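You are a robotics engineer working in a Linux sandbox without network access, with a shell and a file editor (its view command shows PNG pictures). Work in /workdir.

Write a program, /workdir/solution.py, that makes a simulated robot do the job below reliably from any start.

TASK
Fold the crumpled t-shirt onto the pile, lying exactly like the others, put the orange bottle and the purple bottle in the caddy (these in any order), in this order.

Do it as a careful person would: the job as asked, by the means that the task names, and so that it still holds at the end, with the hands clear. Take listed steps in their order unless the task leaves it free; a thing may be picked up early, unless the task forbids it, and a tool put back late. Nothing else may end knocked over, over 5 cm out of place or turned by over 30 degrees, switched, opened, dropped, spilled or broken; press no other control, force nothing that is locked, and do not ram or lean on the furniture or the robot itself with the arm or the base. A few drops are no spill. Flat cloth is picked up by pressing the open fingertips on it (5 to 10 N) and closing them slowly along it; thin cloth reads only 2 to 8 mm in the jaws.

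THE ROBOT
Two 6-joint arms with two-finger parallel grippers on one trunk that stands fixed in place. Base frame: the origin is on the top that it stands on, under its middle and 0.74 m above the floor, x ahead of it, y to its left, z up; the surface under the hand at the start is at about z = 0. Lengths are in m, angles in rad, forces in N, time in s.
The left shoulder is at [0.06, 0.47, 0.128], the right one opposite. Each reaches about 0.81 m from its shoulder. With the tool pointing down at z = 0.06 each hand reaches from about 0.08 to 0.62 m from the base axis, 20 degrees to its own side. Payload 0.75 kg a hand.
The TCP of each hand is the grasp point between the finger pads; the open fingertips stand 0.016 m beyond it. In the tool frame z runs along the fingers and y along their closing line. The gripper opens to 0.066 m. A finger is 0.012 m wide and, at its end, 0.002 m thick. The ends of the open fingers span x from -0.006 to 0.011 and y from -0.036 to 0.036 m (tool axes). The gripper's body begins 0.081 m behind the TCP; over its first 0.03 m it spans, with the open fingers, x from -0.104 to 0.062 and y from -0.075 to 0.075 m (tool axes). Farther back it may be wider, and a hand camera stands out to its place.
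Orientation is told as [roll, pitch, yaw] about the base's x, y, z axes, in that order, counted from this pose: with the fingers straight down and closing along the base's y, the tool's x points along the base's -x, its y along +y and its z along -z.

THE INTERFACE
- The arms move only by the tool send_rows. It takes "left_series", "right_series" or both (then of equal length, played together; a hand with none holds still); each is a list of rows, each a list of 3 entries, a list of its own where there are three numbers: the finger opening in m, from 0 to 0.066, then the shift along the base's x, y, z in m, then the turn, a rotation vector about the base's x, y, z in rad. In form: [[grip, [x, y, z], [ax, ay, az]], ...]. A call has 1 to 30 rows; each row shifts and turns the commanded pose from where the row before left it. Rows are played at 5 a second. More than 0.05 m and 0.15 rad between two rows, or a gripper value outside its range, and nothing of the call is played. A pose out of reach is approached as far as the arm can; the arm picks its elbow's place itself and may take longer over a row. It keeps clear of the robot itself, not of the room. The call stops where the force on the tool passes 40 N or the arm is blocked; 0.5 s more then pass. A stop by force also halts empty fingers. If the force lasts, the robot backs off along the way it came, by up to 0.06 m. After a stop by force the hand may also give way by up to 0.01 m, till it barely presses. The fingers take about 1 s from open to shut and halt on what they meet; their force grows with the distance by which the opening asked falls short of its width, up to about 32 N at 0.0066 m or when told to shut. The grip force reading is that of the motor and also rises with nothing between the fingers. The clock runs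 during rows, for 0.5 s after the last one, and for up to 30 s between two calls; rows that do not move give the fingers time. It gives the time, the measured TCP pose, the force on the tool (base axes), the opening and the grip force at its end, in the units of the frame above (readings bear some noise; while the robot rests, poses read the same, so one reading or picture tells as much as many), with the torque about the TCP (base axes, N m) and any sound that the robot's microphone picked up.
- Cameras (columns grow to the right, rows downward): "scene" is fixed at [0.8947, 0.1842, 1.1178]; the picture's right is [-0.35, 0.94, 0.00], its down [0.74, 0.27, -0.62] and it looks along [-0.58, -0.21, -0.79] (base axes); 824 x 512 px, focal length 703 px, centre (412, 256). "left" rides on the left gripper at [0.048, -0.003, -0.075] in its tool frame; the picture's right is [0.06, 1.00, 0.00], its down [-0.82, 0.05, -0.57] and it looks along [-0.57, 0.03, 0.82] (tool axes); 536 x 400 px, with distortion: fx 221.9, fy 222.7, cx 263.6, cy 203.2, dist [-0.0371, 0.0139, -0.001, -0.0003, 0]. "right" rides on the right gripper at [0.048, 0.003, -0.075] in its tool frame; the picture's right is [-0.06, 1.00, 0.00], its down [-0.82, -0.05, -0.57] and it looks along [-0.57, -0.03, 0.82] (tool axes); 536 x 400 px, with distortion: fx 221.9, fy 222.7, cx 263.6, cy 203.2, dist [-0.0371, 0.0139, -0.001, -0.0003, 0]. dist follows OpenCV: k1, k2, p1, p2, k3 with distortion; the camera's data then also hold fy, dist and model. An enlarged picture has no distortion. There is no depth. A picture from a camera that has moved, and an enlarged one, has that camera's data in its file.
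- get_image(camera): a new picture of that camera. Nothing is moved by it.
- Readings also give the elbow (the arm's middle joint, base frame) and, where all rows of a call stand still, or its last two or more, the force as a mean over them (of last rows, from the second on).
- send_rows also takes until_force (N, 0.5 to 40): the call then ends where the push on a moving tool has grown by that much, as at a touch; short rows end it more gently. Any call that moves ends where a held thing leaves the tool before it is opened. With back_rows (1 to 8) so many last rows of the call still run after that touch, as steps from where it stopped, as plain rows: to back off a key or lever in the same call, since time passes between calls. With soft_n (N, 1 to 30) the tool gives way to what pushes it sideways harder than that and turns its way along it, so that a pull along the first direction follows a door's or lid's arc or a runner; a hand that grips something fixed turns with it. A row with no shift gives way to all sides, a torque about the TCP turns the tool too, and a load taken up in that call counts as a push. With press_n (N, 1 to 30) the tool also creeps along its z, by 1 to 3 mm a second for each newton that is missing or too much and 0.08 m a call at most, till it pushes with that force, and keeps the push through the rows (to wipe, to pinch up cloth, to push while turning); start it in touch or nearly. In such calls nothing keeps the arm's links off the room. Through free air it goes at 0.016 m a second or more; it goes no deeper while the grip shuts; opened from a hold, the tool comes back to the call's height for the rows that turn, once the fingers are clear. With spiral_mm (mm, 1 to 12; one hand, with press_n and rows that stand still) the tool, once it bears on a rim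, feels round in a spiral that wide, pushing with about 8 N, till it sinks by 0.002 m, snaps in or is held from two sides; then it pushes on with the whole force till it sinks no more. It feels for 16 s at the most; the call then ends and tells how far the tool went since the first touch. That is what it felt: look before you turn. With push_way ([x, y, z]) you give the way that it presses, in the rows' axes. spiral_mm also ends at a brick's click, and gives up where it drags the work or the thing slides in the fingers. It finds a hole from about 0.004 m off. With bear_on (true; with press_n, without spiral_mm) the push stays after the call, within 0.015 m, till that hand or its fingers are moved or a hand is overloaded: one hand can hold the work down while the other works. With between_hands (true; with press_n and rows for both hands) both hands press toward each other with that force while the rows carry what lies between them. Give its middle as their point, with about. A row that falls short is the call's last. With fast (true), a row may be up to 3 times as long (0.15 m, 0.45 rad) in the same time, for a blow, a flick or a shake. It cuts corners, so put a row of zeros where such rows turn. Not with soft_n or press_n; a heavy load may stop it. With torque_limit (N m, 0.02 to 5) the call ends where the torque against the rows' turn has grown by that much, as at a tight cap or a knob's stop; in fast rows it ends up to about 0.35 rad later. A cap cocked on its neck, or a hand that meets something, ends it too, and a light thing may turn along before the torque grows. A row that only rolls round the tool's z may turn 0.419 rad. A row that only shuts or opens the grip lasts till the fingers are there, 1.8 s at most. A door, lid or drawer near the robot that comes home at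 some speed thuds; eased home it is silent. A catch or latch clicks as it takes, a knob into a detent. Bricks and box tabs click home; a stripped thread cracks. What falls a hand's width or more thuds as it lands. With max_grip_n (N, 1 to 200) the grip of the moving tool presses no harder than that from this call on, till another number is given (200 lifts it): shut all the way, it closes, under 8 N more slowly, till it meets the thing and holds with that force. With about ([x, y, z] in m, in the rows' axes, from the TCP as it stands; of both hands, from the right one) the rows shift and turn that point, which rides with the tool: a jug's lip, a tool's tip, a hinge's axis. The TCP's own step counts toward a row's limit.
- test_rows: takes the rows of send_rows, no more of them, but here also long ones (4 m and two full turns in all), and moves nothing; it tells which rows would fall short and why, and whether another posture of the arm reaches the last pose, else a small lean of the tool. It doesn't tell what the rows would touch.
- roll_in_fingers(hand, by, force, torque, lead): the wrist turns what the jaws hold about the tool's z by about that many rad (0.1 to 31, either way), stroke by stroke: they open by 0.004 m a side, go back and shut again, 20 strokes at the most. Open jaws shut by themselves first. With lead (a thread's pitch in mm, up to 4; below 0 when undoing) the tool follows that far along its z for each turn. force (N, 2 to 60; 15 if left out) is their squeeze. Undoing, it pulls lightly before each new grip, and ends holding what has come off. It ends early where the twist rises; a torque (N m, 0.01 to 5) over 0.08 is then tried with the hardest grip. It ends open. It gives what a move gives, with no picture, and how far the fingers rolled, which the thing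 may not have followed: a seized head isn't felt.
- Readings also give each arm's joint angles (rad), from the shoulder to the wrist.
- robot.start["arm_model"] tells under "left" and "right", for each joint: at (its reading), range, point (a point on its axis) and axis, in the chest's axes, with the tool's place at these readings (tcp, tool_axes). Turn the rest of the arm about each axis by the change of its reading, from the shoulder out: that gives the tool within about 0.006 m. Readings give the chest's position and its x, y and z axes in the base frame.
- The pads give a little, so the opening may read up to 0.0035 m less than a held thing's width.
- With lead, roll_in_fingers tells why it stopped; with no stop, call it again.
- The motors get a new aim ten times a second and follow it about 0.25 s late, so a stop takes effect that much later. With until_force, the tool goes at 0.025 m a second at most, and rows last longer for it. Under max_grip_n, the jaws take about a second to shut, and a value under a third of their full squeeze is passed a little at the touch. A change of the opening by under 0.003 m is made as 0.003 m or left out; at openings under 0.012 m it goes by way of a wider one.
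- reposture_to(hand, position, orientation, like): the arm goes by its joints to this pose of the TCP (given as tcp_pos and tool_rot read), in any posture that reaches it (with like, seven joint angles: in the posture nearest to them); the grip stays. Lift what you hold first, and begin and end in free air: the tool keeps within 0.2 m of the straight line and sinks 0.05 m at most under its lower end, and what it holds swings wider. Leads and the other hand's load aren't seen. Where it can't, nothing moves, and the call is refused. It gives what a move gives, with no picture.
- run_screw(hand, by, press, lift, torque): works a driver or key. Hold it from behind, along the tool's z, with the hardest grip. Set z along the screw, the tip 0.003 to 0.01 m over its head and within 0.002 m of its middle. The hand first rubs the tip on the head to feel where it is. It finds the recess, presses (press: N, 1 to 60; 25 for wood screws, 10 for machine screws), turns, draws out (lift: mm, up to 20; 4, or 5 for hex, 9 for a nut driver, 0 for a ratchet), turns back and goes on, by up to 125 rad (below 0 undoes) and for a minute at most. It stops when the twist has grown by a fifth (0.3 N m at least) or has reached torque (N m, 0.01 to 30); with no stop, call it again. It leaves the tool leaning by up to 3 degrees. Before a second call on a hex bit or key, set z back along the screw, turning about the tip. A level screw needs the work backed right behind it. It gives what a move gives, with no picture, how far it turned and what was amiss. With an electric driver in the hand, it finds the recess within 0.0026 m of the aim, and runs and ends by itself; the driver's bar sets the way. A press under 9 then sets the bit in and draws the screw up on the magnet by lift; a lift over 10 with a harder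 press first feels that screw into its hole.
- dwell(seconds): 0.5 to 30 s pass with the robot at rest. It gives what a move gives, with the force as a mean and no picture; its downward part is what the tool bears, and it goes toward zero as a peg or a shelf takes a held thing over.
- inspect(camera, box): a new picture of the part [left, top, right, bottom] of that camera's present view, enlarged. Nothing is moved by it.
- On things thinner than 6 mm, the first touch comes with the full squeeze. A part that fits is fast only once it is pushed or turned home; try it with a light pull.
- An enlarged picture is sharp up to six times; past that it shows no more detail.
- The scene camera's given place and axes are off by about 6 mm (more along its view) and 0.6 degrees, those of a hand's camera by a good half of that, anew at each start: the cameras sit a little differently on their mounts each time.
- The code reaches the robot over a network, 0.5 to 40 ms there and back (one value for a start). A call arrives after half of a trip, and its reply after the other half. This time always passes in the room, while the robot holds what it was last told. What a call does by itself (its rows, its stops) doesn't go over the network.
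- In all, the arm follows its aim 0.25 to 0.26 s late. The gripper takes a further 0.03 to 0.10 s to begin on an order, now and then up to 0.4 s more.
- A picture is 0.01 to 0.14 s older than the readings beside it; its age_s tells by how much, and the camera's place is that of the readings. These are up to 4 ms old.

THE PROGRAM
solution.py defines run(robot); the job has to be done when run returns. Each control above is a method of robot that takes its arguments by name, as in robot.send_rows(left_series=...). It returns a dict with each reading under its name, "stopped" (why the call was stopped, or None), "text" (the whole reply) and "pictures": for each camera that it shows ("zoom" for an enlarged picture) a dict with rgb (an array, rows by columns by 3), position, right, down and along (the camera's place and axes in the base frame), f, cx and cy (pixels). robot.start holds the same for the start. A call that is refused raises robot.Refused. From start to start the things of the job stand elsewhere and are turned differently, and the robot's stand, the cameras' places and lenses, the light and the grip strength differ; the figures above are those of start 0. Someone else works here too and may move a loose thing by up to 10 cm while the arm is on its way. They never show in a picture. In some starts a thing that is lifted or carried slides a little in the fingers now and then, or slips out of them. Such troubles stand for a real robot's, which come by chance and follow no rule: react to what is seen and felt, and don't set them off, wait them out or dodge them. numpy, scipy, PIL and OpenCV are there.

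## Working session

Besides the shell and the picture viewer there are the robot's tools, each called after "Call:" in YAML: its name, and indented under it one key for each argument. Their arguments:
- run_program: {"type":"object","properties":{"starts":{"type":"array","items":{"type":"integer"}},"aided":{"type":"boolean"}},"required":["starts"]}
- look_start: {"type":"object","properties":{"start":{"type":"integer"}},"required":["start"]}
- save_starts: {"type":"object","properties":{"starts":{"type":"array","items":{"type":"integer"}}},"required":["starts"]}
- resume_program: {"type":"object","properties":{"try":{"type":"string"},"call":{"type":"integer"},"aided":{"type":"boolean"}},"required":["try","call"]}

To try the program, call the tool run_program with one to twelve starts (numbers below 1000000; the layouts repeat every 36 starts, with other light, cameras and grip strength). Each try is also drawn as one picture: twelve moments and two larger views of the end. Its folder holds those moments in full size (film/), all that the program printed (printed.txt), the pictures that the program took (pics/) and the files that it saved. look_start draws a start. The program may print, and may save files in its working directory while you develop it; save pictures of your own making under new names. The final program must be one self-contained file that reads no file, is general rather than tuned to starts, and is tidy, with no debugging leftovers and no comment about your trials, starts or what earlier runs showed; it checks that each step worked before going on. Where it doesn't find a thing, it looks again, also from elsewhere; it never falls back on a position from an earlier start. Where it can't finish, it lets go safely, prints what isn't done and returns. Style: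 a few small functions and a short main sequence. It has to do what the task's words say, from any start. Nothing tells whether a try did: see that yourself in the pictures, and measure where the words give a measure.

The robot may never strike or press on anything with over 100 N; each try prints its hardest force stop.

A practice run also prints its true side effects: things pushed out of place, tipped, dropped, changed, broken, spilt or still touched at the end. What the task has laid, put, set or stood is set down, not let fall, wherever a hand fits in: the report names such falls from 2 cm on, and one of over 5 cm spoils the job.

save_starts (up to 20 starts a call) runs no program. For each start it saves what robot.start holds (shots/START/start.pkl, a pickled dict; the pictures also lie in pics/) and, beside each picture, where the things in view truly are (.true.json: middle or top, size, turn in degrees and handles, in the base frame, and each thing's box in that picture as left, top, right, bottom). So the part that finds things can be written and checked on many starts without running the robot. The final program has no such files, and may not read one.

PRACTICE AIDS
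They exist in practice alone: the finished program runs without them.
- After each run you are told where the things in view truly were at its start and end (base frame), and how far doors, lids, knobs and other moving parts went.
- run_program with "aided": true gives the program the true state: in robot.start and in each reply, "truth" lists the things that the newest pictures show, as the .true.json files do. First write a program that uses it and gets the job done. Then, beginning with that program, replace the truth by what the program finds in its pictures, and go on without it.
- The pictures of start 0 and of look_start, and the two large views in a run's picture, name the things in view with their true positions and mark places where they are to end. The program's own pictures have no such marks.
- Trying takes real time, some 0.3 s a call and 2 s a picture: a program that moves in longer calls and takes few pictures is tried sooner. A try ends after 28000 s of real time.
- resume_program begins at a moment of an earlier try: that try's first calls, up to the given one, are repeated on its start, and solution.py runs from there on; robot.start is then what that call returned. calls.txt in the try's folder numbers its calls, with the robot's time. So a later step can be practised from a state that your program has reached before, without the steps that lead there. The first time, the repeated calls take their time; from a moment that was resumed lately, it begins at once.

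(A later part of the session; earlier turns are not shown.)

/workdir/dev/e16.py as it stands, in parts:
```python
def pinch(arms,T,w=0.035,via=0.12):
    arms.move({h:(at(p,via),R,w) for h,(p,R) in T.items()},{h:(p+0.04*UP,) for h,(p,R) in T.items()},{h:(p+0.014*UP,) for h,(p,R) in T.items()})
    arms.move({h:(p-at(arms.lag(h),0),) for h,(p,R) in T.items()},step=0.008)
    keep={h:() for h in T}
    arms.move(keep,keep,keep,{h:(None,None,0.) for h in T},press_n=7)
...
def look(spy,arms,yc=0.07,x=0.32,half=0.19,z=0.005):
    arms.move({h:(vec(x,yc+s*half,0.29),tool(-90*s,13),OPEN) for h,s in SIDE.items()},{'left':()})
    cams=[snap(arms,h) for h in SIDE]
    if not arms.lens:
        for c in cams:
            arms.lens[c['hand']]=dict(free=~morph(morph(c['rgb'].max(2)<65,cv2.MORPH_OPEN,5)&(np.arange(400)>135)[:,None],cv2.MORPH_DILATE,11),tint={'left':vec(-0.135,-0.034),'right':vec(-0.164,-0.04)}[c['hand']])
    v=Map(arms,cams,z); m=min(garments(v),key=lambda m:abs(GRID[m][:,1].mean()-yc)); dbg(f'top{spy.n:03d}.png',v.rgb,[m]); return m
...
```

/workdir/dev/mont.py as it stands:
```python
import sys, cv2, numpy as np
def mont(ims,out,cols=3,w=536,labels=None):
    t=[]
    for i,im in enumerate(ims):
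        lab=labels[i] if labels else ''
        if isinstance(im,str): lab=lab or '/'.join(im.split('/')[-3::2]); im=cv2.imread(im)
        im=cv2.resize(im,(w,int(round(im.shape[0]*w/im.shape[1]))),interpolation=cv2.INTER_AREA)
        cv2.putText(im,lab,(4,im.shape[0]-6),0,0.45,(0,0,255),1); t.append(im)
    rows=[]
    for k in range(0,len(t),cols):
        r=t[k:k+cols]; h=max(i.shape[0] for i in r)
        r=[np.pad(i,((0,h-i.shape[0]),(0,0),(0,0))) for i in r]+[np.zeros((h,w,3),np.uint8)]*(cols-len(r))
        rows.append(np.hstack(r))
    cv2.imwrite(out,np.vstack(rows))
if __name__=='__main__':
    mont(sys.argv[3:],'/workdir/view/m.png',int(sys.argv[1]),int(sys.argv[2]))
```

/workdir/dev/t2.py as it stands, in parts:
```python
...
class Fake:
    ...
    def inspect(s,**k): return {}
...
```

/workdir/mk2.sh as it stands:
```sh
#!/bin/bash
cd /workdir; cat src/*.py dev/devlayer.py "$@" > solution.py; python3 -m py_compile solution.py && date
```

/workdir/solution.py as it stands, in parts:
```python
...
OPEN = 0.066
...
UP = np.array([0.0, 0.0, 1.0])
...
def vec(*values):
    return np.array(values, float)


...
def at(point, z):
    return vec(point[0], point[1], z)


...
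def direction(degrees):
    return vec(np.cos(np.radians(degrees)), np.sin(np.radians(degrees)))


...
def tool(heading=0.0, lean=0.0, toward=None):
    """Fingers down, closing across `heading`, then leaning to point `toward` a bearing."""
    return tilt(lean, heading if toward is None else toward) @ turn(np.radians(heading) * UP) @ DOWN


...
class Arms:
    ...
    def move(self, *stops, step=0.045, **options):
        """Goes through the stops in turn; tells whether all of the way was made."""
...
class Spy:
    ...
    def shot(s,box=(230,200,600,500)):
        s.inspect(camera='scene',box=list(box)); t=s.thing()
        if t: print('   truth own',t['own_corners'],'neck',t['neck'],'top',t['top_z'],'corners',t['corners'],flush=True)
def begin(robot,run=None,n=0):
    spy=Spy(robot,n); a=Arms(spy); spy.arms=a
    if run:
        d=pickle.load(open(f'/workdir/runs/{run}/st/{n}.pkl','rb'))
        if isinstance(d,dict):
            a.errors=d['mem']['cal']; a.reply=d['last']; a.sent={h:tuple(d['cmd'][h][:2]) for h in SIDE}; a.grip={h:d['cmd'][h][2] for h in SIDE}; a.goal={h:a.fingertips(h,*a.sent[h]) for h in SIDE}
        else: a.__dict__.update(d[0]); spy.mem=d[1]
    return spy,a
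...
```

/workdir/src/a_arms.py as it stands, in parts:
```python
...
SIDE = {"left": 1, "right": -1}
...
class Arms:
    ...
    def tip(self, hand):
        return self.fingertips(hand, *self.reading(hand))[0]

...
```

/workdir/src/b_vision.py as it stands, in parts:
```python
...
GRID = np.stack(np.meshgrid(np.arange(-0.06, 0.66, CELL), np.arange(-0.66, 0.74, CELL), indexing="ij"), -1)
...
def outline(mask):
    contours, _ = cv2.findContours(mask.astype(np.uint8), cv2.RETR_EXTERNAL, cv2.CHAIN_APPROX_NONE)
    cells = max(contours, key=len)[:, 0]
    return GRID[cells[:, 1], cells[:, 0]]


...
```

View /workdir/start0/pics/000_scene.png

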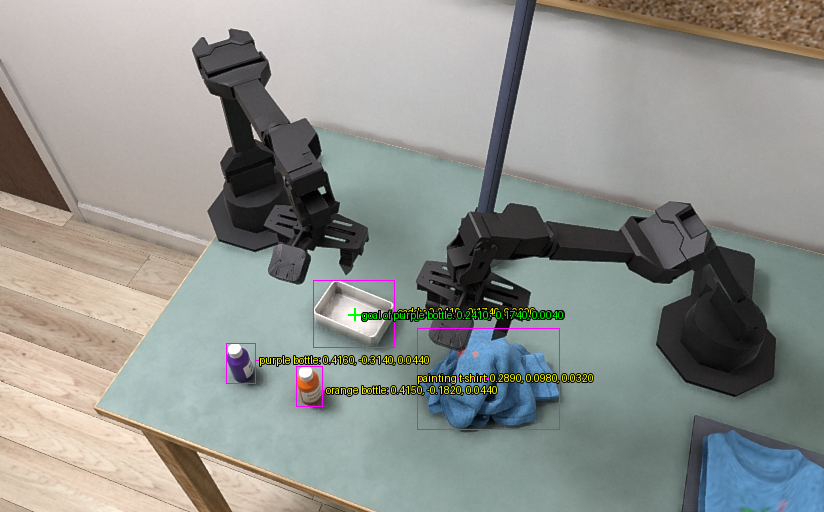

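```bash
cd /workdir; ls runs; ls runs/021_start1; ls runs/021_start1/pics; cat runs/021_start1/printed.txt | cut -c1-330 | tail -70; cat shots/1/pics/*scene.true.json | head -120
```

```text
003_start1
004_start1
005_start1
006_start1
007_start1
008_start1
008_start9
009_start1
010_start1
011_start1
012_start1
013_start1
014_start1
015_start1
016_start1
017_start1
018_start1
019_start1
020_start1
021_start1
calls.txt
film
film.png
pics
printed.txt
solution.py
st
top057.png
top068.png
056_zoom.json
056_zoom.png
075_left.json
075_left.png
076_right.json
076_right.png
077_zoom.json
077_zoom.png
089_left.json
089_left.png
090_right.json
090_right.png
091_zoom.json
091_zoom.png
099_zoom.json
099_zoom.png
102_zoom.json
102_zoom.png
104_zoom.json
104_zoom.png
108_zoom.json
108_zoom.png
109_zoom.json
109_zoom.png
[37] run.fold t=51.3 w=11 | l [121 147  22] e[-1  1 -2] F[0 0 1] g0.0029 | r [120   8  20] e[-2 -2 -4] F[0 1 2] g0.0029 
[38] run.fold t=52.4 w=17 | l [122 145  12] e[-1  0 -2] F[-1  0  4] g0.0194 | r [121   9  10] e[-3 -3 -6] F[-1  0  2] g0.0198 
[39] run.fold t=53.4 w=23 | l [127 126  11] e[ 0  2 -3] F[-1  3  7] g0.0194 | r [125  28   9] e[-3 -6 -8] F[-2 -6  3] g0.0198 
[40] run.fold t=54.3 w=29 | l [127 128  80] e[  0   4 -14] F[ 0  0 -2] g0.0198 | r [126  26  72] e[ -3  -8 -25] F[ 0  0 -3] g0.0198 
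[41] <module>.run t=56.4 w=34 | l [295 329 144] e[-5  1 -6] F[-2  2 -2] g0.0198 | r [ 297 -174  133] e[ -3  -2 -17] F[ 0  0 -2] g0.0198 
   truth own [[0.095, -0.023, 0.002], [0.124, 0.122, 0.016], [0.405, 0.238, 0.001], [0.394, -0.144, 0.011]] neck [0.512, 0.072, 0.002] top 0.025 corners [[0.525, 0.119, 0.002], [0.371, 0.285, 0.006], [0.089, -0.032, 0.002], [0.396, -0.16, 0.009]]
[43] run.pinch t=58.2 w=37 | l [408 262  16] e[-2  0 -2] F[0 0 2] g0.032 | r [ 389 -147   12] e[-3  0 -5] F[2 1 2] g0.032 
[44] run.pinch t=59.1 w=44 | l [411 260   5] e[-1 -2  1] F[-2  0  8] g0.032 | r [ 393 -145    3] e[-2  1  0] F[0 1 7] g0.0317 
[45] run.pinch t=65.2 w=95 | l [411 260   5] e[-1 -3  1] F[ 0 -1  9] g0.0036 | r [ 392 -144    3] e[-3  3  0] F[1 2 8] g0.0036 
[46] run.fold t=68.2 w=119 | l [403  86  21] e[-2  4 -6] F[-2  3  0] g0.0032 
[47] run.fold t=69.3 w=128 | l [404  82  14] e[-3  3 -7] F[-4  4  0] g0.0202 
[48] run.fold t=70.5 w=136 | l [404  48  12] e[-3  5 -9] F[-6  6 -1] g0.0202 
[49] run.fold t=71.4 w=144 | l [404  47  75] e[ -3   4 -25] F[ 1 -1 -2] g0.0202 
[50] <module>.run t=73.4 w=158 | l [300 298 145] e[ 0 -2 -5] F[ 3 -1  1] g0.0202 
[51] run.fold t=77.5 w=185 | r [385  78  20] e[ -3  -6 -12] F[-5 -9  1] g0.0036 
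[52] run.fold t=78.7 w=193 | r [388  84  19] e[ -3  -6 -13] F[-5 -7  0] g0.0194 
[53] run.fold t=79.9 w=202 | r [389 118  19] e[ -2  -7 -13] F[-3 -6  1] g0.0194 
[54] run.fold t=80.9 w=208 | r [389 120  78] e[ -1  -5 -34] F[ 0  2 -3] g0.0194 
[55] run.look t=84.2 w=214 | l [317 241 284] e[-3  1 -6] F[-3  2 -3] g0.0659 | r [319 -97 271] e[ -1   3 -19] F[ 0  0 -3] g0.0659 
   truth own [[0.104, -0.037, 0.002], [0.126, 0.126, 0.011], [0.395, 0.094, 0.012], [0.389, 0.112, 0.02]] neck [0.511, 0.073, 0.002] top 0.047 corners [[0.494, -0.01, 0.007], [0.502, 0.151, 0.017], [0.099, 0.169, 0.013], [0.102, -0.047, 0.005]]
[ corners [0.11  0.158 0.007] [ 0.106 -0.032  0.007] 0.5320000000000005
[59] halve.pinch t=89.5 w=225 | l [110 158  22] e[0 0 1] F[1 0 2] g0.04 | r [106 -35  18] e[ 0 -3 -3] F[0 1 1] g0.0392 
[60] halve.pinch t=90.4 w=232 | l [110 158   7] e[-1  0  0] F[0 0 2] g0.04 | r [107 -32   3] e[ 0 -3 -4] F[0 0 2] g0.0392 
[61] halve.pinch t=93.0 w=249 | l [111 155   5] e[ 0 -2 -2] F[ 1 -2  9] g0.004 | r [107 -29   3] e[ 1 -1 -4] F[ 0 -1  8] g0.0032 
[62] halve.fold t=98.3 w=289 | l [434 157  36] e[-3 -1 -6] F[ 1 -1  2] g0.0036 | r [433 -32  32] e[ -4  -1 -10] F[2 1 3] g0.0032 
[63] halve.fold t=99.5 w=300 | l [437 157  30] e[-3 -1 -6] F[ 1 -1  2] g0.0198 | r [435 -33  25] e[ -6  -2 -15] F[-5 -7  0] g0.0202 
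[64] halve.fold t=100.8 w=313 | l [474 159  25] e[ -6   0 -11] F[-5  4 -1] g0.0198 | r [476 -34  24] e[ -5  -3 -16] F[-2 -2  1] g0.0202 
[65] halve.fold t=101.9 w=323 | l [475 159  92] e[ -5   0 -24] F[ 0  0 -2] g0.0198 | r [477 -33  86] e[ -4  -2 -33] F[ 2  1 -2] g0.0202 
[66] run.look t=106.4 w=333 | l [360 218 273] e[  0  -2 -17] F[ 1 -1 -2] g0.0637 | r [362 -78 262] e[  2   2 -28] F[ 0  0 -3] g0.0659 
   truth own [[0.483, -0.028, 0.027], [0.477, 0.148, 0.015], [0.39, 0.095, 0.012], [0.383, 0.111, 0.018]] neck [0.506, 0.072, 0.002] top 0.044 corners [[0.481, 0.177, 0.034], [0.293, 0.173, 0.008], [0.3, -0.016, 0.004], [0.488, -0.037, 0.024]]
[ package 0.2976000000000003 0.5240000000000005 0.07740000000000062 [-0.037  0.192]
[70] run.transfer t=109.0 w=338 | r [ 249 -200  187] e[ -1   0 -13] F[2 4 2] g0.0659 
[71] transfer.pinch t=111.4 w=343 | l [307  77  17] e[-3  0 -5] F[-1 -1  2] g0.0608 
[72] transfer.pinch t=112.3 w=353 | l [309  75   9] e[-3 -2  1] F[-2  3 12] g0.0605 
[73] transfer.pinch t=118.5 w=406 | l [313  77   6] e[ 1  0 -2] F[1 0 8] g0.0065 
[74] run.transfer t=121.4 w=427 | l [418  95 285] e[  0  -3 -25] F[ 1 -2 -2] g0.004 
   truth own [[0.443, 0.004, 0.108], [0.456, 0.13, 0.07], [0.44, 0.088, 0.182], [0.449, 0.098, 0.196]] neck [0.454, 0.048, 0.075] top 0.301 corners [[0.473, 0.135, 0.097], [0.359, 0.15, 0.242], [0.358, 0.042, 0.253], [0.486, 0.026, 0.155]]
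[76] run.transfer t=125.8 w=454 | l [232 517 301] e[ 0 -1 -4] F[2 0 0] g0.004 
   truth own [[0.242, 0.443, 0.113], [0.246, 0.57, 0.088], [0.245, 0.518, 0.194], [0.255, 0.524, 0.21]] neck [0.247, 0.488, 0.086] top 0.318 corners [[0.284, 0.454, 0.162], [0.263, 0.571, 0.124], [0.175, 0.579, 0.274], [0.164, 0.47, 0.267]]
[78] run.transfer t=129.6 w=487 | l [447 480  58] e[-7  1 -4] F[-6  0  3] g0.0043 
   truth own [[0.262, 0.412, 0.047], [0.278, 0.586, 0.051], [0.342, 0.515, 0.076], [0.353, 0.517, 0.07]] neck [0.254, 0.507, 0.053] top 0.101 corners [[0.442, 0.573, 0.062], [0.27, 0.593, 0.056], [0.255, 0.402, 0.05], [0.413, 0.401, 0.066]]
[80] run.transfer t=132.0 w=503 | l [490 472 135] e[-3  1 -8] F[-7  1 -1] g0.0403 
[81] run.transfer t=135.4 w=507 | l [322 490 294] e[ 2  0 -6] F[2 1 3] g0.0659 
   truth own [[0.262, 0.412, 0.047], [0.278, 0.586, 0.051], [0.341, 0.515, 0.077], [0.351, 0.517, 0.072]] neck [0.255, 0.507, 0.053] top 0.102 corners [[0.437, 0.429, 0.067], [0.443, 0.574, 0.072], [0.24, 0.561, 0.058], [0.255, 0.402, 0.046]]
{"time_s": 0.0, "things": [{"name": "painting t-shirt", "centre": [0.272, 0.044, 0.032], "corners": [[0.381, 0.014, 0.004], [0.202, 0.152, 0.009], [0.165, 0.069, 0.002], [0.361, -0.04, 0.003]], "top_z": 0.111, "own_corners": [[0.349, 0.064, 0.001], [0.279, 0.042, 0.001], [0.205, 0.133, 0.001], [0.341, -0.021, 0.001]], "lies_open": 0.2, "neck": [0.185, 0.051, 0.005], "box": [352, 270, 467, 388]}, {"name": "orange bottle", "centre": [0.444, -0.199, 0.044], "size": [0.038, 0.038, 0.088], "yaw": 108.0, "tilt": 0, "foot_top_z": [0.0, 0.088], "box": [224, 394, 258, 438]}, {"name": "paint caddy", "top": [0.286, -0.271, 0.004], "size": [0.124, 0.079], "yaw": -86.0}, {"name": "purple bottle", "centre": [0.389, -0.338, 0.044], "size": [0.038, 0.038, 0.088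], "yaw": -79.0, "tilt": 0, "foot_top_z": [0.0, 0.088], "box": [137, 360, 175, 404]}, {"name": "folded t-shirt", "centre": [0.35, 0.497, 0.039], "size": [0.189, 0.229, 0.021], "yaw": 80.0, "tilt": 0, "foot_top_z": [0.029, 0.05], "box": [632, 299, 762, 434]}, {"name": "folded t-shirt", "centre": [0.342, 0.503, 0.018], "size": [0.189, 0.229, 0.021], "yaw": 79.0, "tilt": 0, "foot_top_z": [0.006, 0.03], "box": [628, 309, 750, 438]}, {"name": "shirt board", "centre": [0.345, 0.495, 0.004], "size": [0.21, 0.26, 0.008], "yaw": 79.0, "tilt": 0, "foot_top_z": [0.0, 0.008], "box": [616, 293, 766, 458]}, {"name": "caddy", "centre": [0.286, -0.271, 0.02], "size": [0.13, 0.085, 0.04], "yaw": -86.0, "tilt": 0, "foot_top_z": [0.0, 0.04], "box": [169, 302, 259, 360]}]}
```

```bash
cd /workdir; python3 dev/mont.py 3 520 runs/021_start1/pics/{077,091,099,102,104,109}_zoom.png
```

```text
(no output)
```

View /workdir/view/m.png

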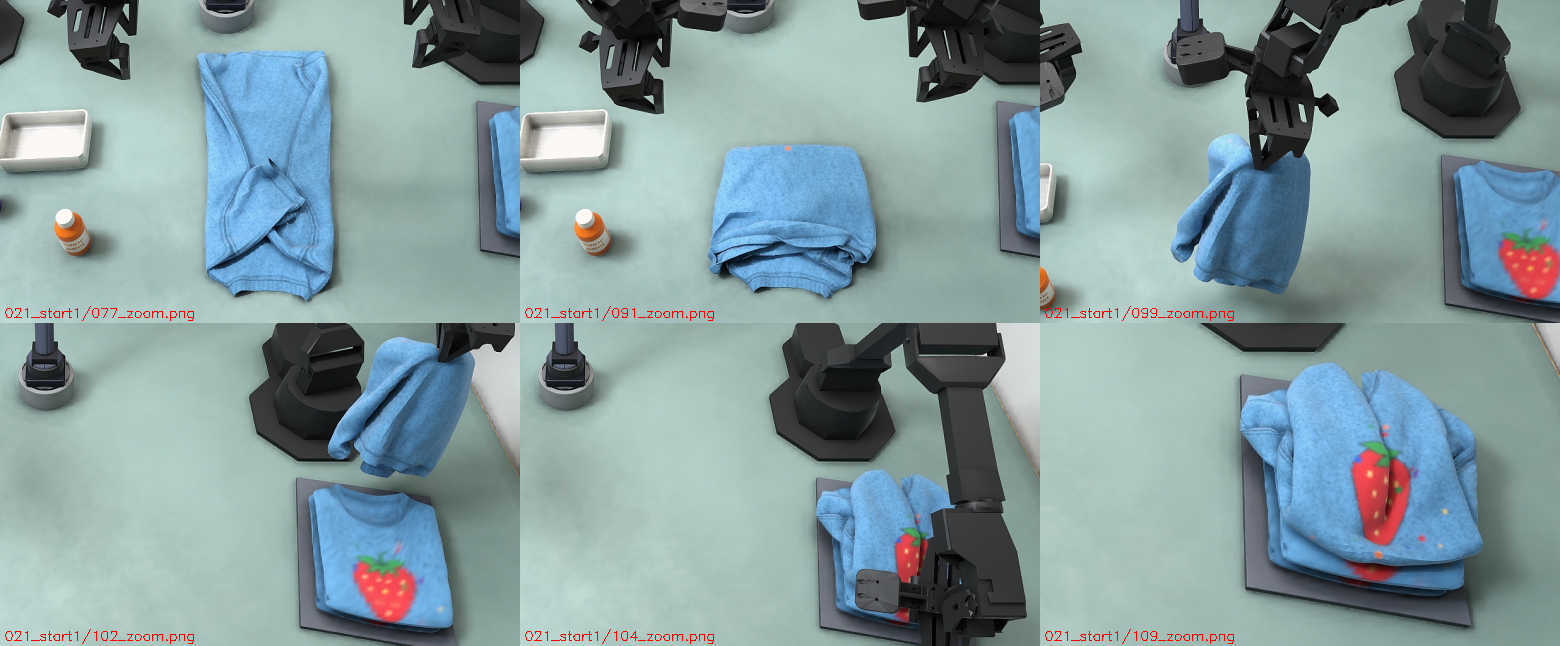

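```bash
cd /workdir; cat > dev/e17.py <<'EOF'
def run(robot):
    spy,arms=begin(robot,'021_start1',70)
    c=vec(0.302,0.166); d=direction(-40)
    pinch(arms,{'left':(at(c+d*0.012,0.007),tool(-130))},w=0.05)
    spy.shot((330,260,560,440))
    p=c+d*0.012
    arms.move({'left':(at(p+d*0.02,0.08),)},{'left':(at(p+d*0.08,0.2),)},{'left':(at(p+d*0.15,0.3),)},{'left':(at(p+d*0.15,0.36),)},step=0.03); spy.shot((300,150,670,450))
    pc=vec(0.35,0.497); a=-10; u=direction(a); v=direction(a+90); e=direction(a+40); L=0.26
    end=pc+u*0.1145+v*0.0945-e*0.03
    arms.move({'left':(at(end-e*(L+0.02),0.36),tool(a-50+0))},*[{'left':()}]*3,step=0.03); spy.shot((450,130,820,450))
    arms.move(*[{'left':(at(end-e*L*s,0.05+L*z+0.004),tool(a-50,l,a+220))} for s,z,l in((1.06,0.95,0),(0.9,0.82,0),(0.7,0.62,5),(0.4,0.38,12))],step=0.025); spy.shot((500,150,820,450))
    arms.move(*[{'left':(at(end-e*L*s,0.05+L*z+0.004),tool(a-50,l,a+220))} for s,z,l in((0.15,0.18,20),(0,0.05,25))],step=0.025); spy.shot((500,150,820,450))
    p=arms.goal['left'][0]; e=at(e,0)
    arms.move({'left':(None,None,0.035)},{'left':(p+e*0.03+0.02*UP,)},{'left':(p+e*0.04+0.08*UP,)},step=0.02)
    arms.move({'left':(vec(0.32,0.49,0.3),tool(0),OPEN)}); spy.inspect(camera='left',box=[150,0,390,200]); spy.shot((600,260,800,470))
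EOF
python3 - <<'EOF'
import re
s=open('/workdir/dev/e16.py').read()
print(len(s))
EOF
./mk2.sh dev/e17.py; grep -n "def pinch" solution.py
```

```text
3871
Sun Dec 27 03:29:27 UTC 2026
```

```bash
cd /workdir; sed -n '1,/^def transfer/p' dev/e16.py | head -n -1 > dev/acts.py; sed -n '/^def halve/,/^def run/p' dev/e16.py | head -n -1 >> dev/acts.py; ./mk2.sh dev/acts.py dev/e17.py; grep -n "^def " solution.py | tail -8
```

```text
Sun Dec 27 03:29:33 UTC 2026
368:def save(path,rgb): cv2.imwrite(path,np.ascontiguousarray(rgb[...,::-1]) if rgb.ndim==3 else rgb)
369:def grid(im,x0,y0,res,step=0.1):
376:def dbg(name,rgb,masks=(),pts=(),box=(0.02,0.62,-0.26,0.38),k=2):
387:def pinch(arms,T,w=0.035,via=0.12):
392:def fold(arms,F,sweep=0.035,w=0.02,rise=0.9,n=6):
402:def look(spy,arms,yc=0.07,x=0.32,half=0.19,z=0.005):
409:def halve(spy,arms,m):
415:def run(robot):
```

Call:
resume_program:
  try: "021_start1"
  call: 70
  aided: true

```text
start 1: the program ran to its end; ended at 136 s after 16 calls; force stops 0; side effects: none; picture: runs/022_start1/film.png
truly, at the start (base frame, m): painting t-shirt middle [0.272, 0.044, 0.032], its own corners (two of the hem, then the upper outer ends) [[0.349, 0.064, 0.001], [0.279, 0.042, 0.001], [0.205, 0.133, 0.001], [0.341, -0.021, 0.001]], the middle of its top edge [0.185, 0.051, 0.005], 20% lying open; orange bottle middle [0.444, -0.199, 0.044], turned 108.0 degrees; paint caddy top [0.286, -0.271, 0.004], turned -86.0 degrees; purple bottle middle [0.389, -0.338, 0.044], turned -79.0 degrees; folded t-shirt middle [0.35, 0.497, 0.039], turned 80.0 degrees; folded t-shirt middle [0.342, 0.503, 0.018], turned 79.0 degrees; shirt board middle [0.345, 0.495, 0.004], turned 79.0 degrees; caddy middle [0.286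, -0.271, 0.02], turned -86.0 degrees
truly, at the end (base frame, m): painting t-shirt middle [0.338, 0.475, 0.06], its own corners (two of the hem, then the upper outer ends) [[0.226, 0.425, 0.057], [0.27, 0.576, 0.061], [0.333, 0.466, 0.073], [0.268, 0.375, 0.014]], the middle of its top edge [0.235, 0.474, 0.051], 31% lying open; orange bottle middle [0.444, -0.199, 0.044], turned 108.0 degrees; paint caddy top [0.286, -0.271, 0.004], turned -86.0 degrees; purple bottle middle [0.389, -0.338, 0.044], turned -79.0 degrees; caddy middle [0.286, -0.271, 0.02], turned -86.0 degrees; folded t-shirt middle [0.35, 0.497, 0.039], turned 80.0 degrees; folded t-shirt middle [0.342, 0.503, 0.018], turned 79.0 degrees; shirt board middle [0.345, 0.495, 0.004], turned 79.0 degrees
[71] run.pinch t=111.4 w=4 | l [309 158  16] e[-2  0 -5] F[0 0 1] g0.05 
[72] run.pinch t=112.3 w=10 | l [311 156   8] e[-2 -3  1] F[-2  1 13] g0.0497 
[73] run.pinch t=118.5 w=74 | l [313 157   8] e[ 0 -1  1] F[ 0 -2  9] g0.0079 
   truth own [[0.474, -0.014, 0.025], [0.466, 0.159, 0.015], [0.38, 0.106, 0.011], [0.372, 0.122, 0.016]] neck [0.496, 0.083, 0.002] top 0.044 corners [[0.494, 0.161, 0.004], [0.313, 0.18, 0.002], [0.29, -0.005, 0.004], [0.479, -0.024, 0.024]]
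[75] <module>.run t=122.1 w=103 | l [428  58 336] e[  2  -4 -24] F[ 1 -2 -2] g0.0072 
   truth own [[0.451, 0.061, 0.08], [0.488, 0.102, 0.183], [0.42, 0.051, 0.188], [0.43, 0.001, 0.02]] neck [0.435, 0.093, 0.111] top 0.353 corners [[0.521, 0.113, 0.206], [0.332, 0.085, 0.083], [0.335, 0.061, 0.093], [0.449, -0.073, 0.152]]
[77] <module>.run t=126.1 w=122 | l [212 414 359] e[ 1 -1 -1] F[ 1 -1  2] g0.0068 
   truth own [[0.191, 0.421, 0.099], [0.177, 0.482, 0.205], [0.199, 0.398, 0.209], [0.251, 0.372, 0.043]] neck [0.163, 0.425, 0.135] top 0.379 corners [[0.321, 0.394, 0.165], [0.189, 0.518, 0.225], [0.139, 0.326, 0.109], [0.169, 0.316, 0.1]]
[79] <module>.run t=129.3 w=140 | l [357 502 149] e[-6 -1 -4] F[-3  0 -1] g0.0068 
   truth own [[0.206, 0.434, 0.011], [0.264, 0.533, 0.051], [0.273, 0.436, 0.075], [0.243, 0.386, 0.009]] neck [0.2, 0.463, 0.006] top 0.169 corners [[0.371, 0.47, 0.112], [0.283, 0.575, 0.07], [0.166, 0.418, 0.002], [0.226, 0.308, 0.003]]
[81] <module>.run t=131.3 w=154 | l [449 551  63] e[-4 -4 -4] F[-6 -3  1] g0.0076 
   truth own [[0.227, 0.427, 0.061], [0.27, 0.574, 0.064], [0.334, 0.467, 0.074], [0.268, 0.375, 0.014]] neck [0.237, 0.474, 0.051] top 0.094 corners [[0.456, 0.536, 0.07], [0.329, 0.599, 0.06], [0.215, 0.426, 0.061], [0.293, 0.321, 0.017]]
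[83] <module>.run t=133.7 w=168 | l [485 573 141] e[-3 -2 -6] F[-7 -3 -2] g0.0346 
[84] <module>.run t=136.0 w=171 | l [323 490 295] e[ 3  0 -5] F[3 0 2] g0.0659 
   truth own [[0.226, 0.425, 0.057], [0.27, 0.576, 0.061], [0.333, 0.466, 0.073], [0.268, 0.375, 0.014]] neck [0.235, 0.474, 0.051] top 0.095 corners [[0.452, 0.552, 0.067], [0.314, 0.598, 0.065], [0.214, 0.425, 0.057], [0.294, 0.32, 0.014]]
```

```bash
cd /workdir; python3 dev/mont.py 3 520 $(ls runs/022_start1/pics/*_zoom.png | tail -7 | sed '6d')
```

```text
(no output)
```

View /workdir/view/m.png

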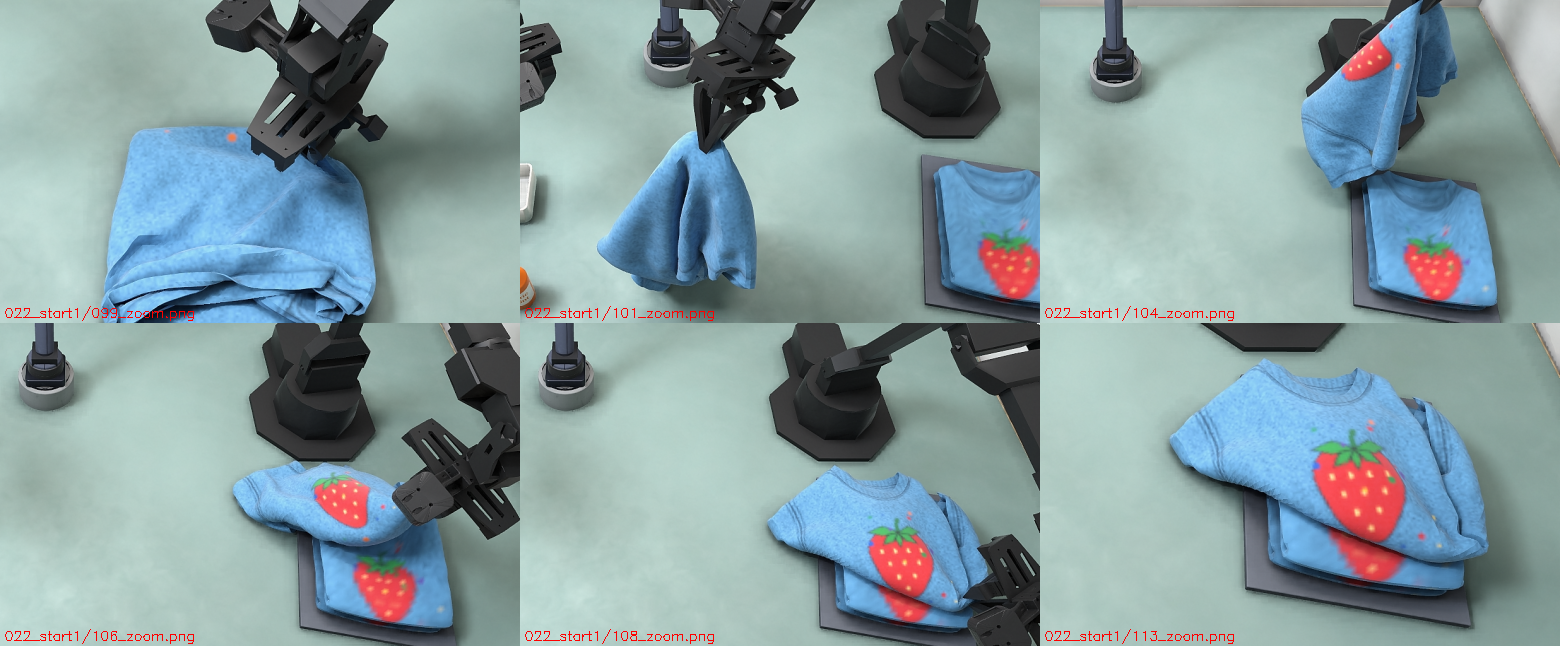

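```bash
cd /workdir; cat >> dev/acts.py <<'EOF'
def flip(spy,arms,grips,centre,a,z0,L=0.2,half=0.075,end=0.09):
    pinch(arms,{h:(at(p,0.007),tool(-90*SIDE[h],22)) for h,p in grips.items()},w=0.045)
    P={h:arms.tip(h) for h in SIDE}
    arms.move(*[{h:(at(P[h][:2]+vec(dx,0),z),) for h in SIDE} for dx,z in((0.015,0.07),(0.06,0.17),(0.11,0.25),(0.11,L+z0+0.07))],step=0.03); spy.shot((250,130,620,450))
    u,v=direction(a),direction(a+90)
    def st(s,z): return {h:(at(centre+u*(end-L*s)+v*half*k,z0+L*z),tool(a-90*k,22)) for h,k in SIDE.items()}
    arms.move(st(1.1,1.25),st(1.1,1.25),st(1.1,1.25),step=0.03)
    arms.move(*[st(s,z) for s,z in((1.1,1.08),(0.95,0.95),(0.7,0.7),(0.4,0.42))],step=0.025); spy.shot((330,150,700,450))
    arms.move(*[st(s,z) for s,z in((0.15,0.2),(0,0.06))],step=0.025)
    P={h:arms.goal[h][0] for h in SIDE}; u=at(u,0)
    arms.move({h:(None,None,0.035) for h in SIDE},{h:(P[h]+u*0.02+0.01*UP,) for h in SIDE},{h:(P[h]+u*0.03+0.08*UP,) for h in SIDE},step=0.02)
EOF
cat > dev/e18.py <<'EOF'
def run(robot):
    spy,arms=begin(robot,'021_start1',69); a=-10; u,v=direction(a),direction(a+90); centre=vec(0.30,0.21)
    flip(spy,arms,{'left':vec(0.31,0.153),'right':vec(0.312,0.003)},centre,a,0.)
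    m=look(spy,arms,yc=0.16,x=0.3,half=0.16,z=0.012); spy.shot((380,240,680,460))
    o=outline(m); c=GRID[m].mean(0); su=(o-c)@u; sv=(o-c)@v; edge=sv[abs(su)<0.02].max(); print('[ package',c,su.min(),su.max(),sv.min(),sv.max(),edge)
    arms.move({'right':(vec(0.25,-0.2,0.2),tool(30))})
    p=c+v*(edge-0.012)
    pinch(arms,{'left':(at(p,0.009),tool(a))},w=0.05)
    pc=vec(0.35,0.497); end=pc+v*(0.0945-0.025)
    D=np.linalg.norm(end-p); print('[ drag',p,end,D)
    arms.move({'left':(at(p+(end-p)*0.03/D,0.07),)},{'left':(at(end-v*0.19,0.125),)},step=0.02); spy.shot((450,200,820,470))
    arms.move({'left':(at(end-v*0.09,0.11),tool(a,15,a-90))},step=0.015); spy.shot((500,220,820,470))
    arms.move({'left':(at(end-v*0.03,0.085),)},{'left':(at(end,0.065),)},step=0.015); spy.shot((500,220,820,470))
    p=arms.goal['left'][0]; e=at(v,0)
    arms.move({'left':(None,None,0.035)},{'left':(p+e*0.02+0.01*UP,)},{'left':(p+e*0.03+0.08*UP,)},step=0.02)
    arms.move({'left':(vec(0.32,0.49,0.3),tool(0),OPEN)}); spy.shot((600,260,800,470))
EOF
./mk2.sh dev/acts.py dev/e18.py
```

```text
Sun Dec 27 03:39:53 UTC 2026
```

Call:
resume_program:
  try: "021_start1"
  call: 69
  aided: true

```text
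start 1: the program ran to its end; ended at 151 s after 27 calls; force stops 0; side effects: none; picture: runs/023_start1/film.png
truly, at the start (base frame, m): painting t-shirt middle [0.272, 0.044, 0.032], its own corners (two of the hem, then the upper outer ends) [[0.349, 0.064, 0.001], [0.279, 0.042, 0.001], [0.205, 0.133, 0.001], [0.341, -0.021, 0.001]], the middle of its top edge [0.185, 0.051, 0.005], 20% lying open; orange bottle middle [0.444, -0.199, 0.044], turned 108.0 degrees; paint caddy top [0.286, -0.271, 0.004], turned -86.0 degrees; purple bottle middle [0.389, -0.338, 0.044], turned -79.0 degrees; folded t-shirt middle [0.35, 0.497, 0.039], turned 80.0 degrees; folded t-shirt middle [0.342, 0.503, 0.018], turned 79.0 degrees; shirt board middle [0.345, 0.495, 0.004], turned 79.0 degrees; caddy middle [0.286, -0.271, 0.02], turned -86.0 degrees
truly, at the end (base frame, m): painting t-shirt middle [0.334, 0.417, 0.041], its own corners (two of the hem, then the upper outer ends) [[0.259, 0.327, 0.002], [0.308, 0.583, 0.051], [0.312, 0.424, 0.059], [0.334, 0.436, 0.06]], the middle of its top edge [0.202, 0.405, 0.014], 35% lying open; orange bottle middle [0.444, -0.199, 0.044], turned 108.0 degrees; paint caddy top [0.286, -0.271, 0.004], turned -86.0 degrees; purple bottle middle [0.389, -0.338, 0.044], turned -79.0 degrees; caddy middle [0.286, -0.271, 0.02], turned -86.0 degrees; folded t-shirt middle [0.352, 0.507, 0.039], turned 79.0 degrees; folded t-shirt middle [0.343, 0.504, 0.018], turned 78.0 degrees; shirt board middle [0.346, 0.496, 0.004], turned 79.0 degrees
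| l [394 269  15] e[-7  0  3] F[-6  1 10] g0.0054 | r [362 122  15] e[-14   1   3] F[-1  0  7] g0.0065 
[79] run.flip t=129.7 w=306 | l [424 267  79] e[ -7   4 -13] F[ 1  0 -3] g0.0346 | r [399 108  57] e[ -6  -7 -35] F[ 0  2 -3] g0.0346 
[80] run.look t=131.7 w=309 | l [299 324 283] e[-1  4 -7] F[ 0  0 -2] g0.0659 | r [301  -2 270] e[  1  -2 -20] F[ 0 -1 -3] g0.0655 
   truth own [[0.256, 0.094, 0.003], [0.295, 0.359, 0.004], [0.307, 0.209, 0.011], [0.328, 0.218, 0.009]] neck [0.19, 0.192, 0.002] top 0.037 corners [[0.408, 0.089, 0.007], [0.41, 0.309, 0.008], [0.196, 0.278, 0.011], [0.207, 0.106, 0.007]]
[ package [0.32  0.203] -0.1398286768384728 0.12431850926596144 -0.14036193823920712 0.16330133756648946 0.1526396962223233
[84] <module>.run t=134.3 w=315 | r [ 249 -201  195] e[-1 -1 -5] F[2 4 2] g0.0655 
[85] run.pinch t=137.6 w=321 | l [342 345  26] e[-2  3  3] F[ 0 -1  1] g0.05 
[86] run.pinch t=138.6 w=331 | l [345 343  11] e[-2  4  2] F[0 0 2] g0.05 
[87] run.pinch t=140.7 w=351 | l [345 340   3] e[-1  2 -6] F[-1  0 11] g0.0025 
[ drag [0.344 0.342] [0.362 0.565] 0.22448790886449427
[88] <module>.run t=142.7 w=367 | l [323 382 107] e[ -6   4 -18] F[ 0  0 -3] g0.0025 
   truth own [[0.256, 0.175, 0.002], [0.283, 0.407, 0.114], [0.301, 0.3, 0.016], [0.321, 0.31, 0.019]] neck [0.189, 0.277, 0.002] top 0.138 corners [[0.411, 0.191, 0.006], [0.413, 0.365, 0.07], [0.193, 0.364, 0.015], [0.209, 0.191, 0.008]]
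[90] <module>.run t=144.6 w=391 | l [339 478  98] e[ -7   1 -12] F[-3 -1 -1] g0.0025 
   truth own [[0.26, 0.252, 0.002], [0.3, 0.505, 0.098], [0.31, 0.373, 0.024], [0.33, 0.381, 0.029]] neck [0.197, 0.356, 0.002] top 0.128 corners [[0.415, 0.262, 0.005], [0.415, 0.443, 0.079], [0.202, 0.437, 0.025], [0.215, 0.27, 0.008]]
[92] <module>.run t=146.8 w=429 | l [355 563  54] e[ -7  -2 -11] F[-4 -2  0] g0.0025 
   truth own [[0.259, 0.327, 0.002], [0.308, 0.581, 0.056], [0.313, 0.425, 0.059], [0.335, 0.437, 0.059]] neck [0.201, 0.405, 0.018] top 0.084 corners [[0.438, 0.5, 0.067], [0.305, 0.588, 0.065], [0.194, 0.38, 0.006], [0.414, 0.325, 0.012]]
[94] <module>.run t=149.2 w=458 | l [363 595 126] e[ -4   0 -19] F[ 1  0 -2] g0.0353 
[95] <module>.run t=150.8 w=460 | l [319 492 282] e[ -1   2 -18] F[ 0  0 -2] g0.0659 
   truth own [[0.259, 0.327, 0.002], [0.308, 0.583, 0.051], [0.312, 0.424, 0.059], [0.334, 0.436, 0.06]] neck [0.202, 0.405, 0.014] top 0.084 corners [[0.437, 0.499, 0.068], [0.306, 0.594, 0.053], [0.188, 0.434, 0.009], [0.354, 0.307, 0.006]]
```

```bash
cd /workdir; grep '^\[' runs/023_start1/printed.txt | head -12 | cut -c1-220; python3 dev/mont.py 3 520 $(ls runs/023_start1/pics/*_zoom.png | tail -7 | sed '6d')
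```

```text
[70] flip.pinch t=108.8 w=8 | l [308 154  17] e[-2  1 -4] F[1 0 2] g0.0454 | r [311   1  14] e[-1 -2 -7] F[0 1 4] g0.0454 
[71] flip.pinch t=109.8 w=23 | l [311 150  11] e[-1 -2  4] F[-6  4 18] g0.0446 | r [313   6  10] e[0 1 3] F[-3 -5 16] g0.045 
[72] flip.pinch t=115.9 w=105 | l [313 153  11] e[0 1 4] F[ 1 -2 10] g0.0058 | r [315   3  10] e[ 2 -2  3] F[ 1  0 10] g0.0072 
[73] run.flip t=118.9 w=145 | l [419 155 264] e[-3  2 -6] F[-5  2 -4] g0.0054 | r [422   2 250] e[ -4  -1 -20] F[ 1  2 -1] g0.0065 
[75] run.flip t=122.1 w=189 | l [185 309 250] e[0 3 0] F[ 2 -3  1] g0.0054 | r [155 155 239] e[ -4  -4 -11] F[-1 -8 -4] g0.0065 
[76] run.flip t=124.8 w=228 | l [315 285  82] e[-8  3 -2] F[-4 -1  0] g0.0054 | r [291 127  74] e[ -5  -7 -10] F[-3 -7 -2] g0.0065 
[78] run.flip t=126.5 w=256 | l [394 269  15] e[-7  0  3] F[-6  1 10] g0.0054 | r [362 122  15] e[-14   1   3] F[-1  0  7] g0.0065 
[79] run.flip t=129.7 w=306 | l [424 267  79] e[ -7   4 -13] F[ 1  0 -3] g0.0346 | r [399 108  57] e[ -6  -7 -35] F[ 0  2 -3] g0.0346 
[80] run.look t=131.7 w=309 | l [299 324 283] e[-1  4 -7] F[ 0  0 -2] g0.0659 | r [301  -2 270] e[  1  -2 -20] F[ 0 -1 -3] g0.0655 
[ package [0.32  0.203] -0.1398286768384728 0.12431850926596144 -0.14036193823920712 0.16330133756648946 0.1526396962223233
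[84] <module>.run t=134.3 w=315 | r [ 249 -201  195] e[-1 -1 -5] F[2 4 2] g0.0655 
[85] run.pinch t=137.6 w=321 | l [342 345  26] e[-2  3  3] F[ 0 -1  1] g0.05 
```

View /workdir/view/m.png

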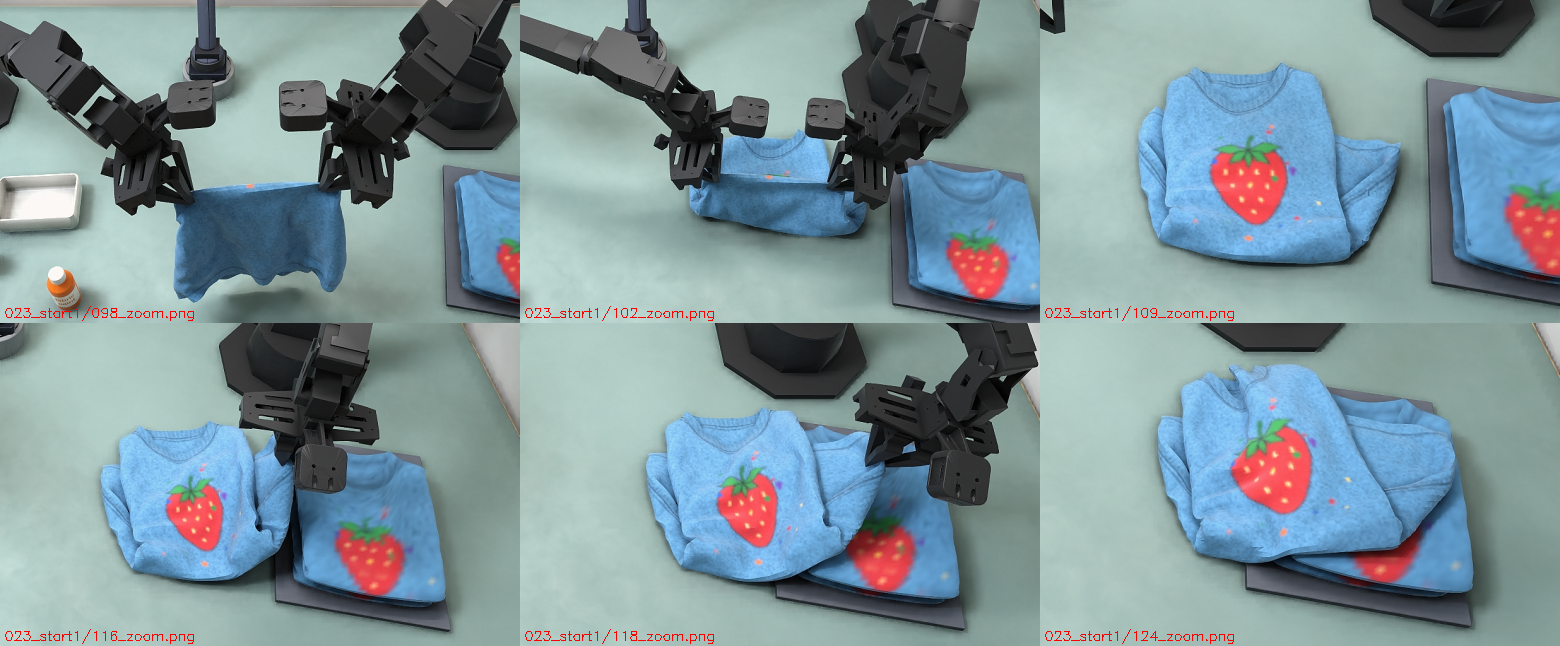

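```bash
cd /workdir; sed -n '/^def run/,$p' runs/019_start1/solution.py; python3 dev/mont.py 3 520 $(ls runs/019_start1/pics/*_zoom.png | tail -3) $(ls runs/016_start1/pics/*_zoom.png | tail -3)
```

```text
def run(robot):
    b=Rob(robot,st('016_start1',36),CAL1)
    b.drop(up=V(0,0,0.08))
    b.mv({'right':(V(0.3,-0.14,0.13),hand(0,0))},step=0.047)
    L,R=V(0.108,-0.055,0.004),V(0.392,-0.147,0.003)
    pinch2(b,{'left':(L,hand(0,0)),'right':(R,hand(0,0))},w=0.03,via=0.12)
    fold2(b,{'left':((0.108,0.01,0.012),0),'right':((0.392,0.086,0.014),0)})
    b.mv({'left':(V(0.25,0.25,0.15),hand(0,0)),'right':(V(0.25,-0.2,0.15),hand(0,0))},step=0.047); b.shot()
    L=V(0.378,0.275,0.004)
    pinch2(b,{'left':(L,hand(0,0))},w=0.03,via=0.12)
    fold2(b,{'left':((0.398,0.066,0.02),0)})
    b.mv({'left':(V(0.25,0.35,0.15),hand(0,0))},step=0.047); b.shot()
```

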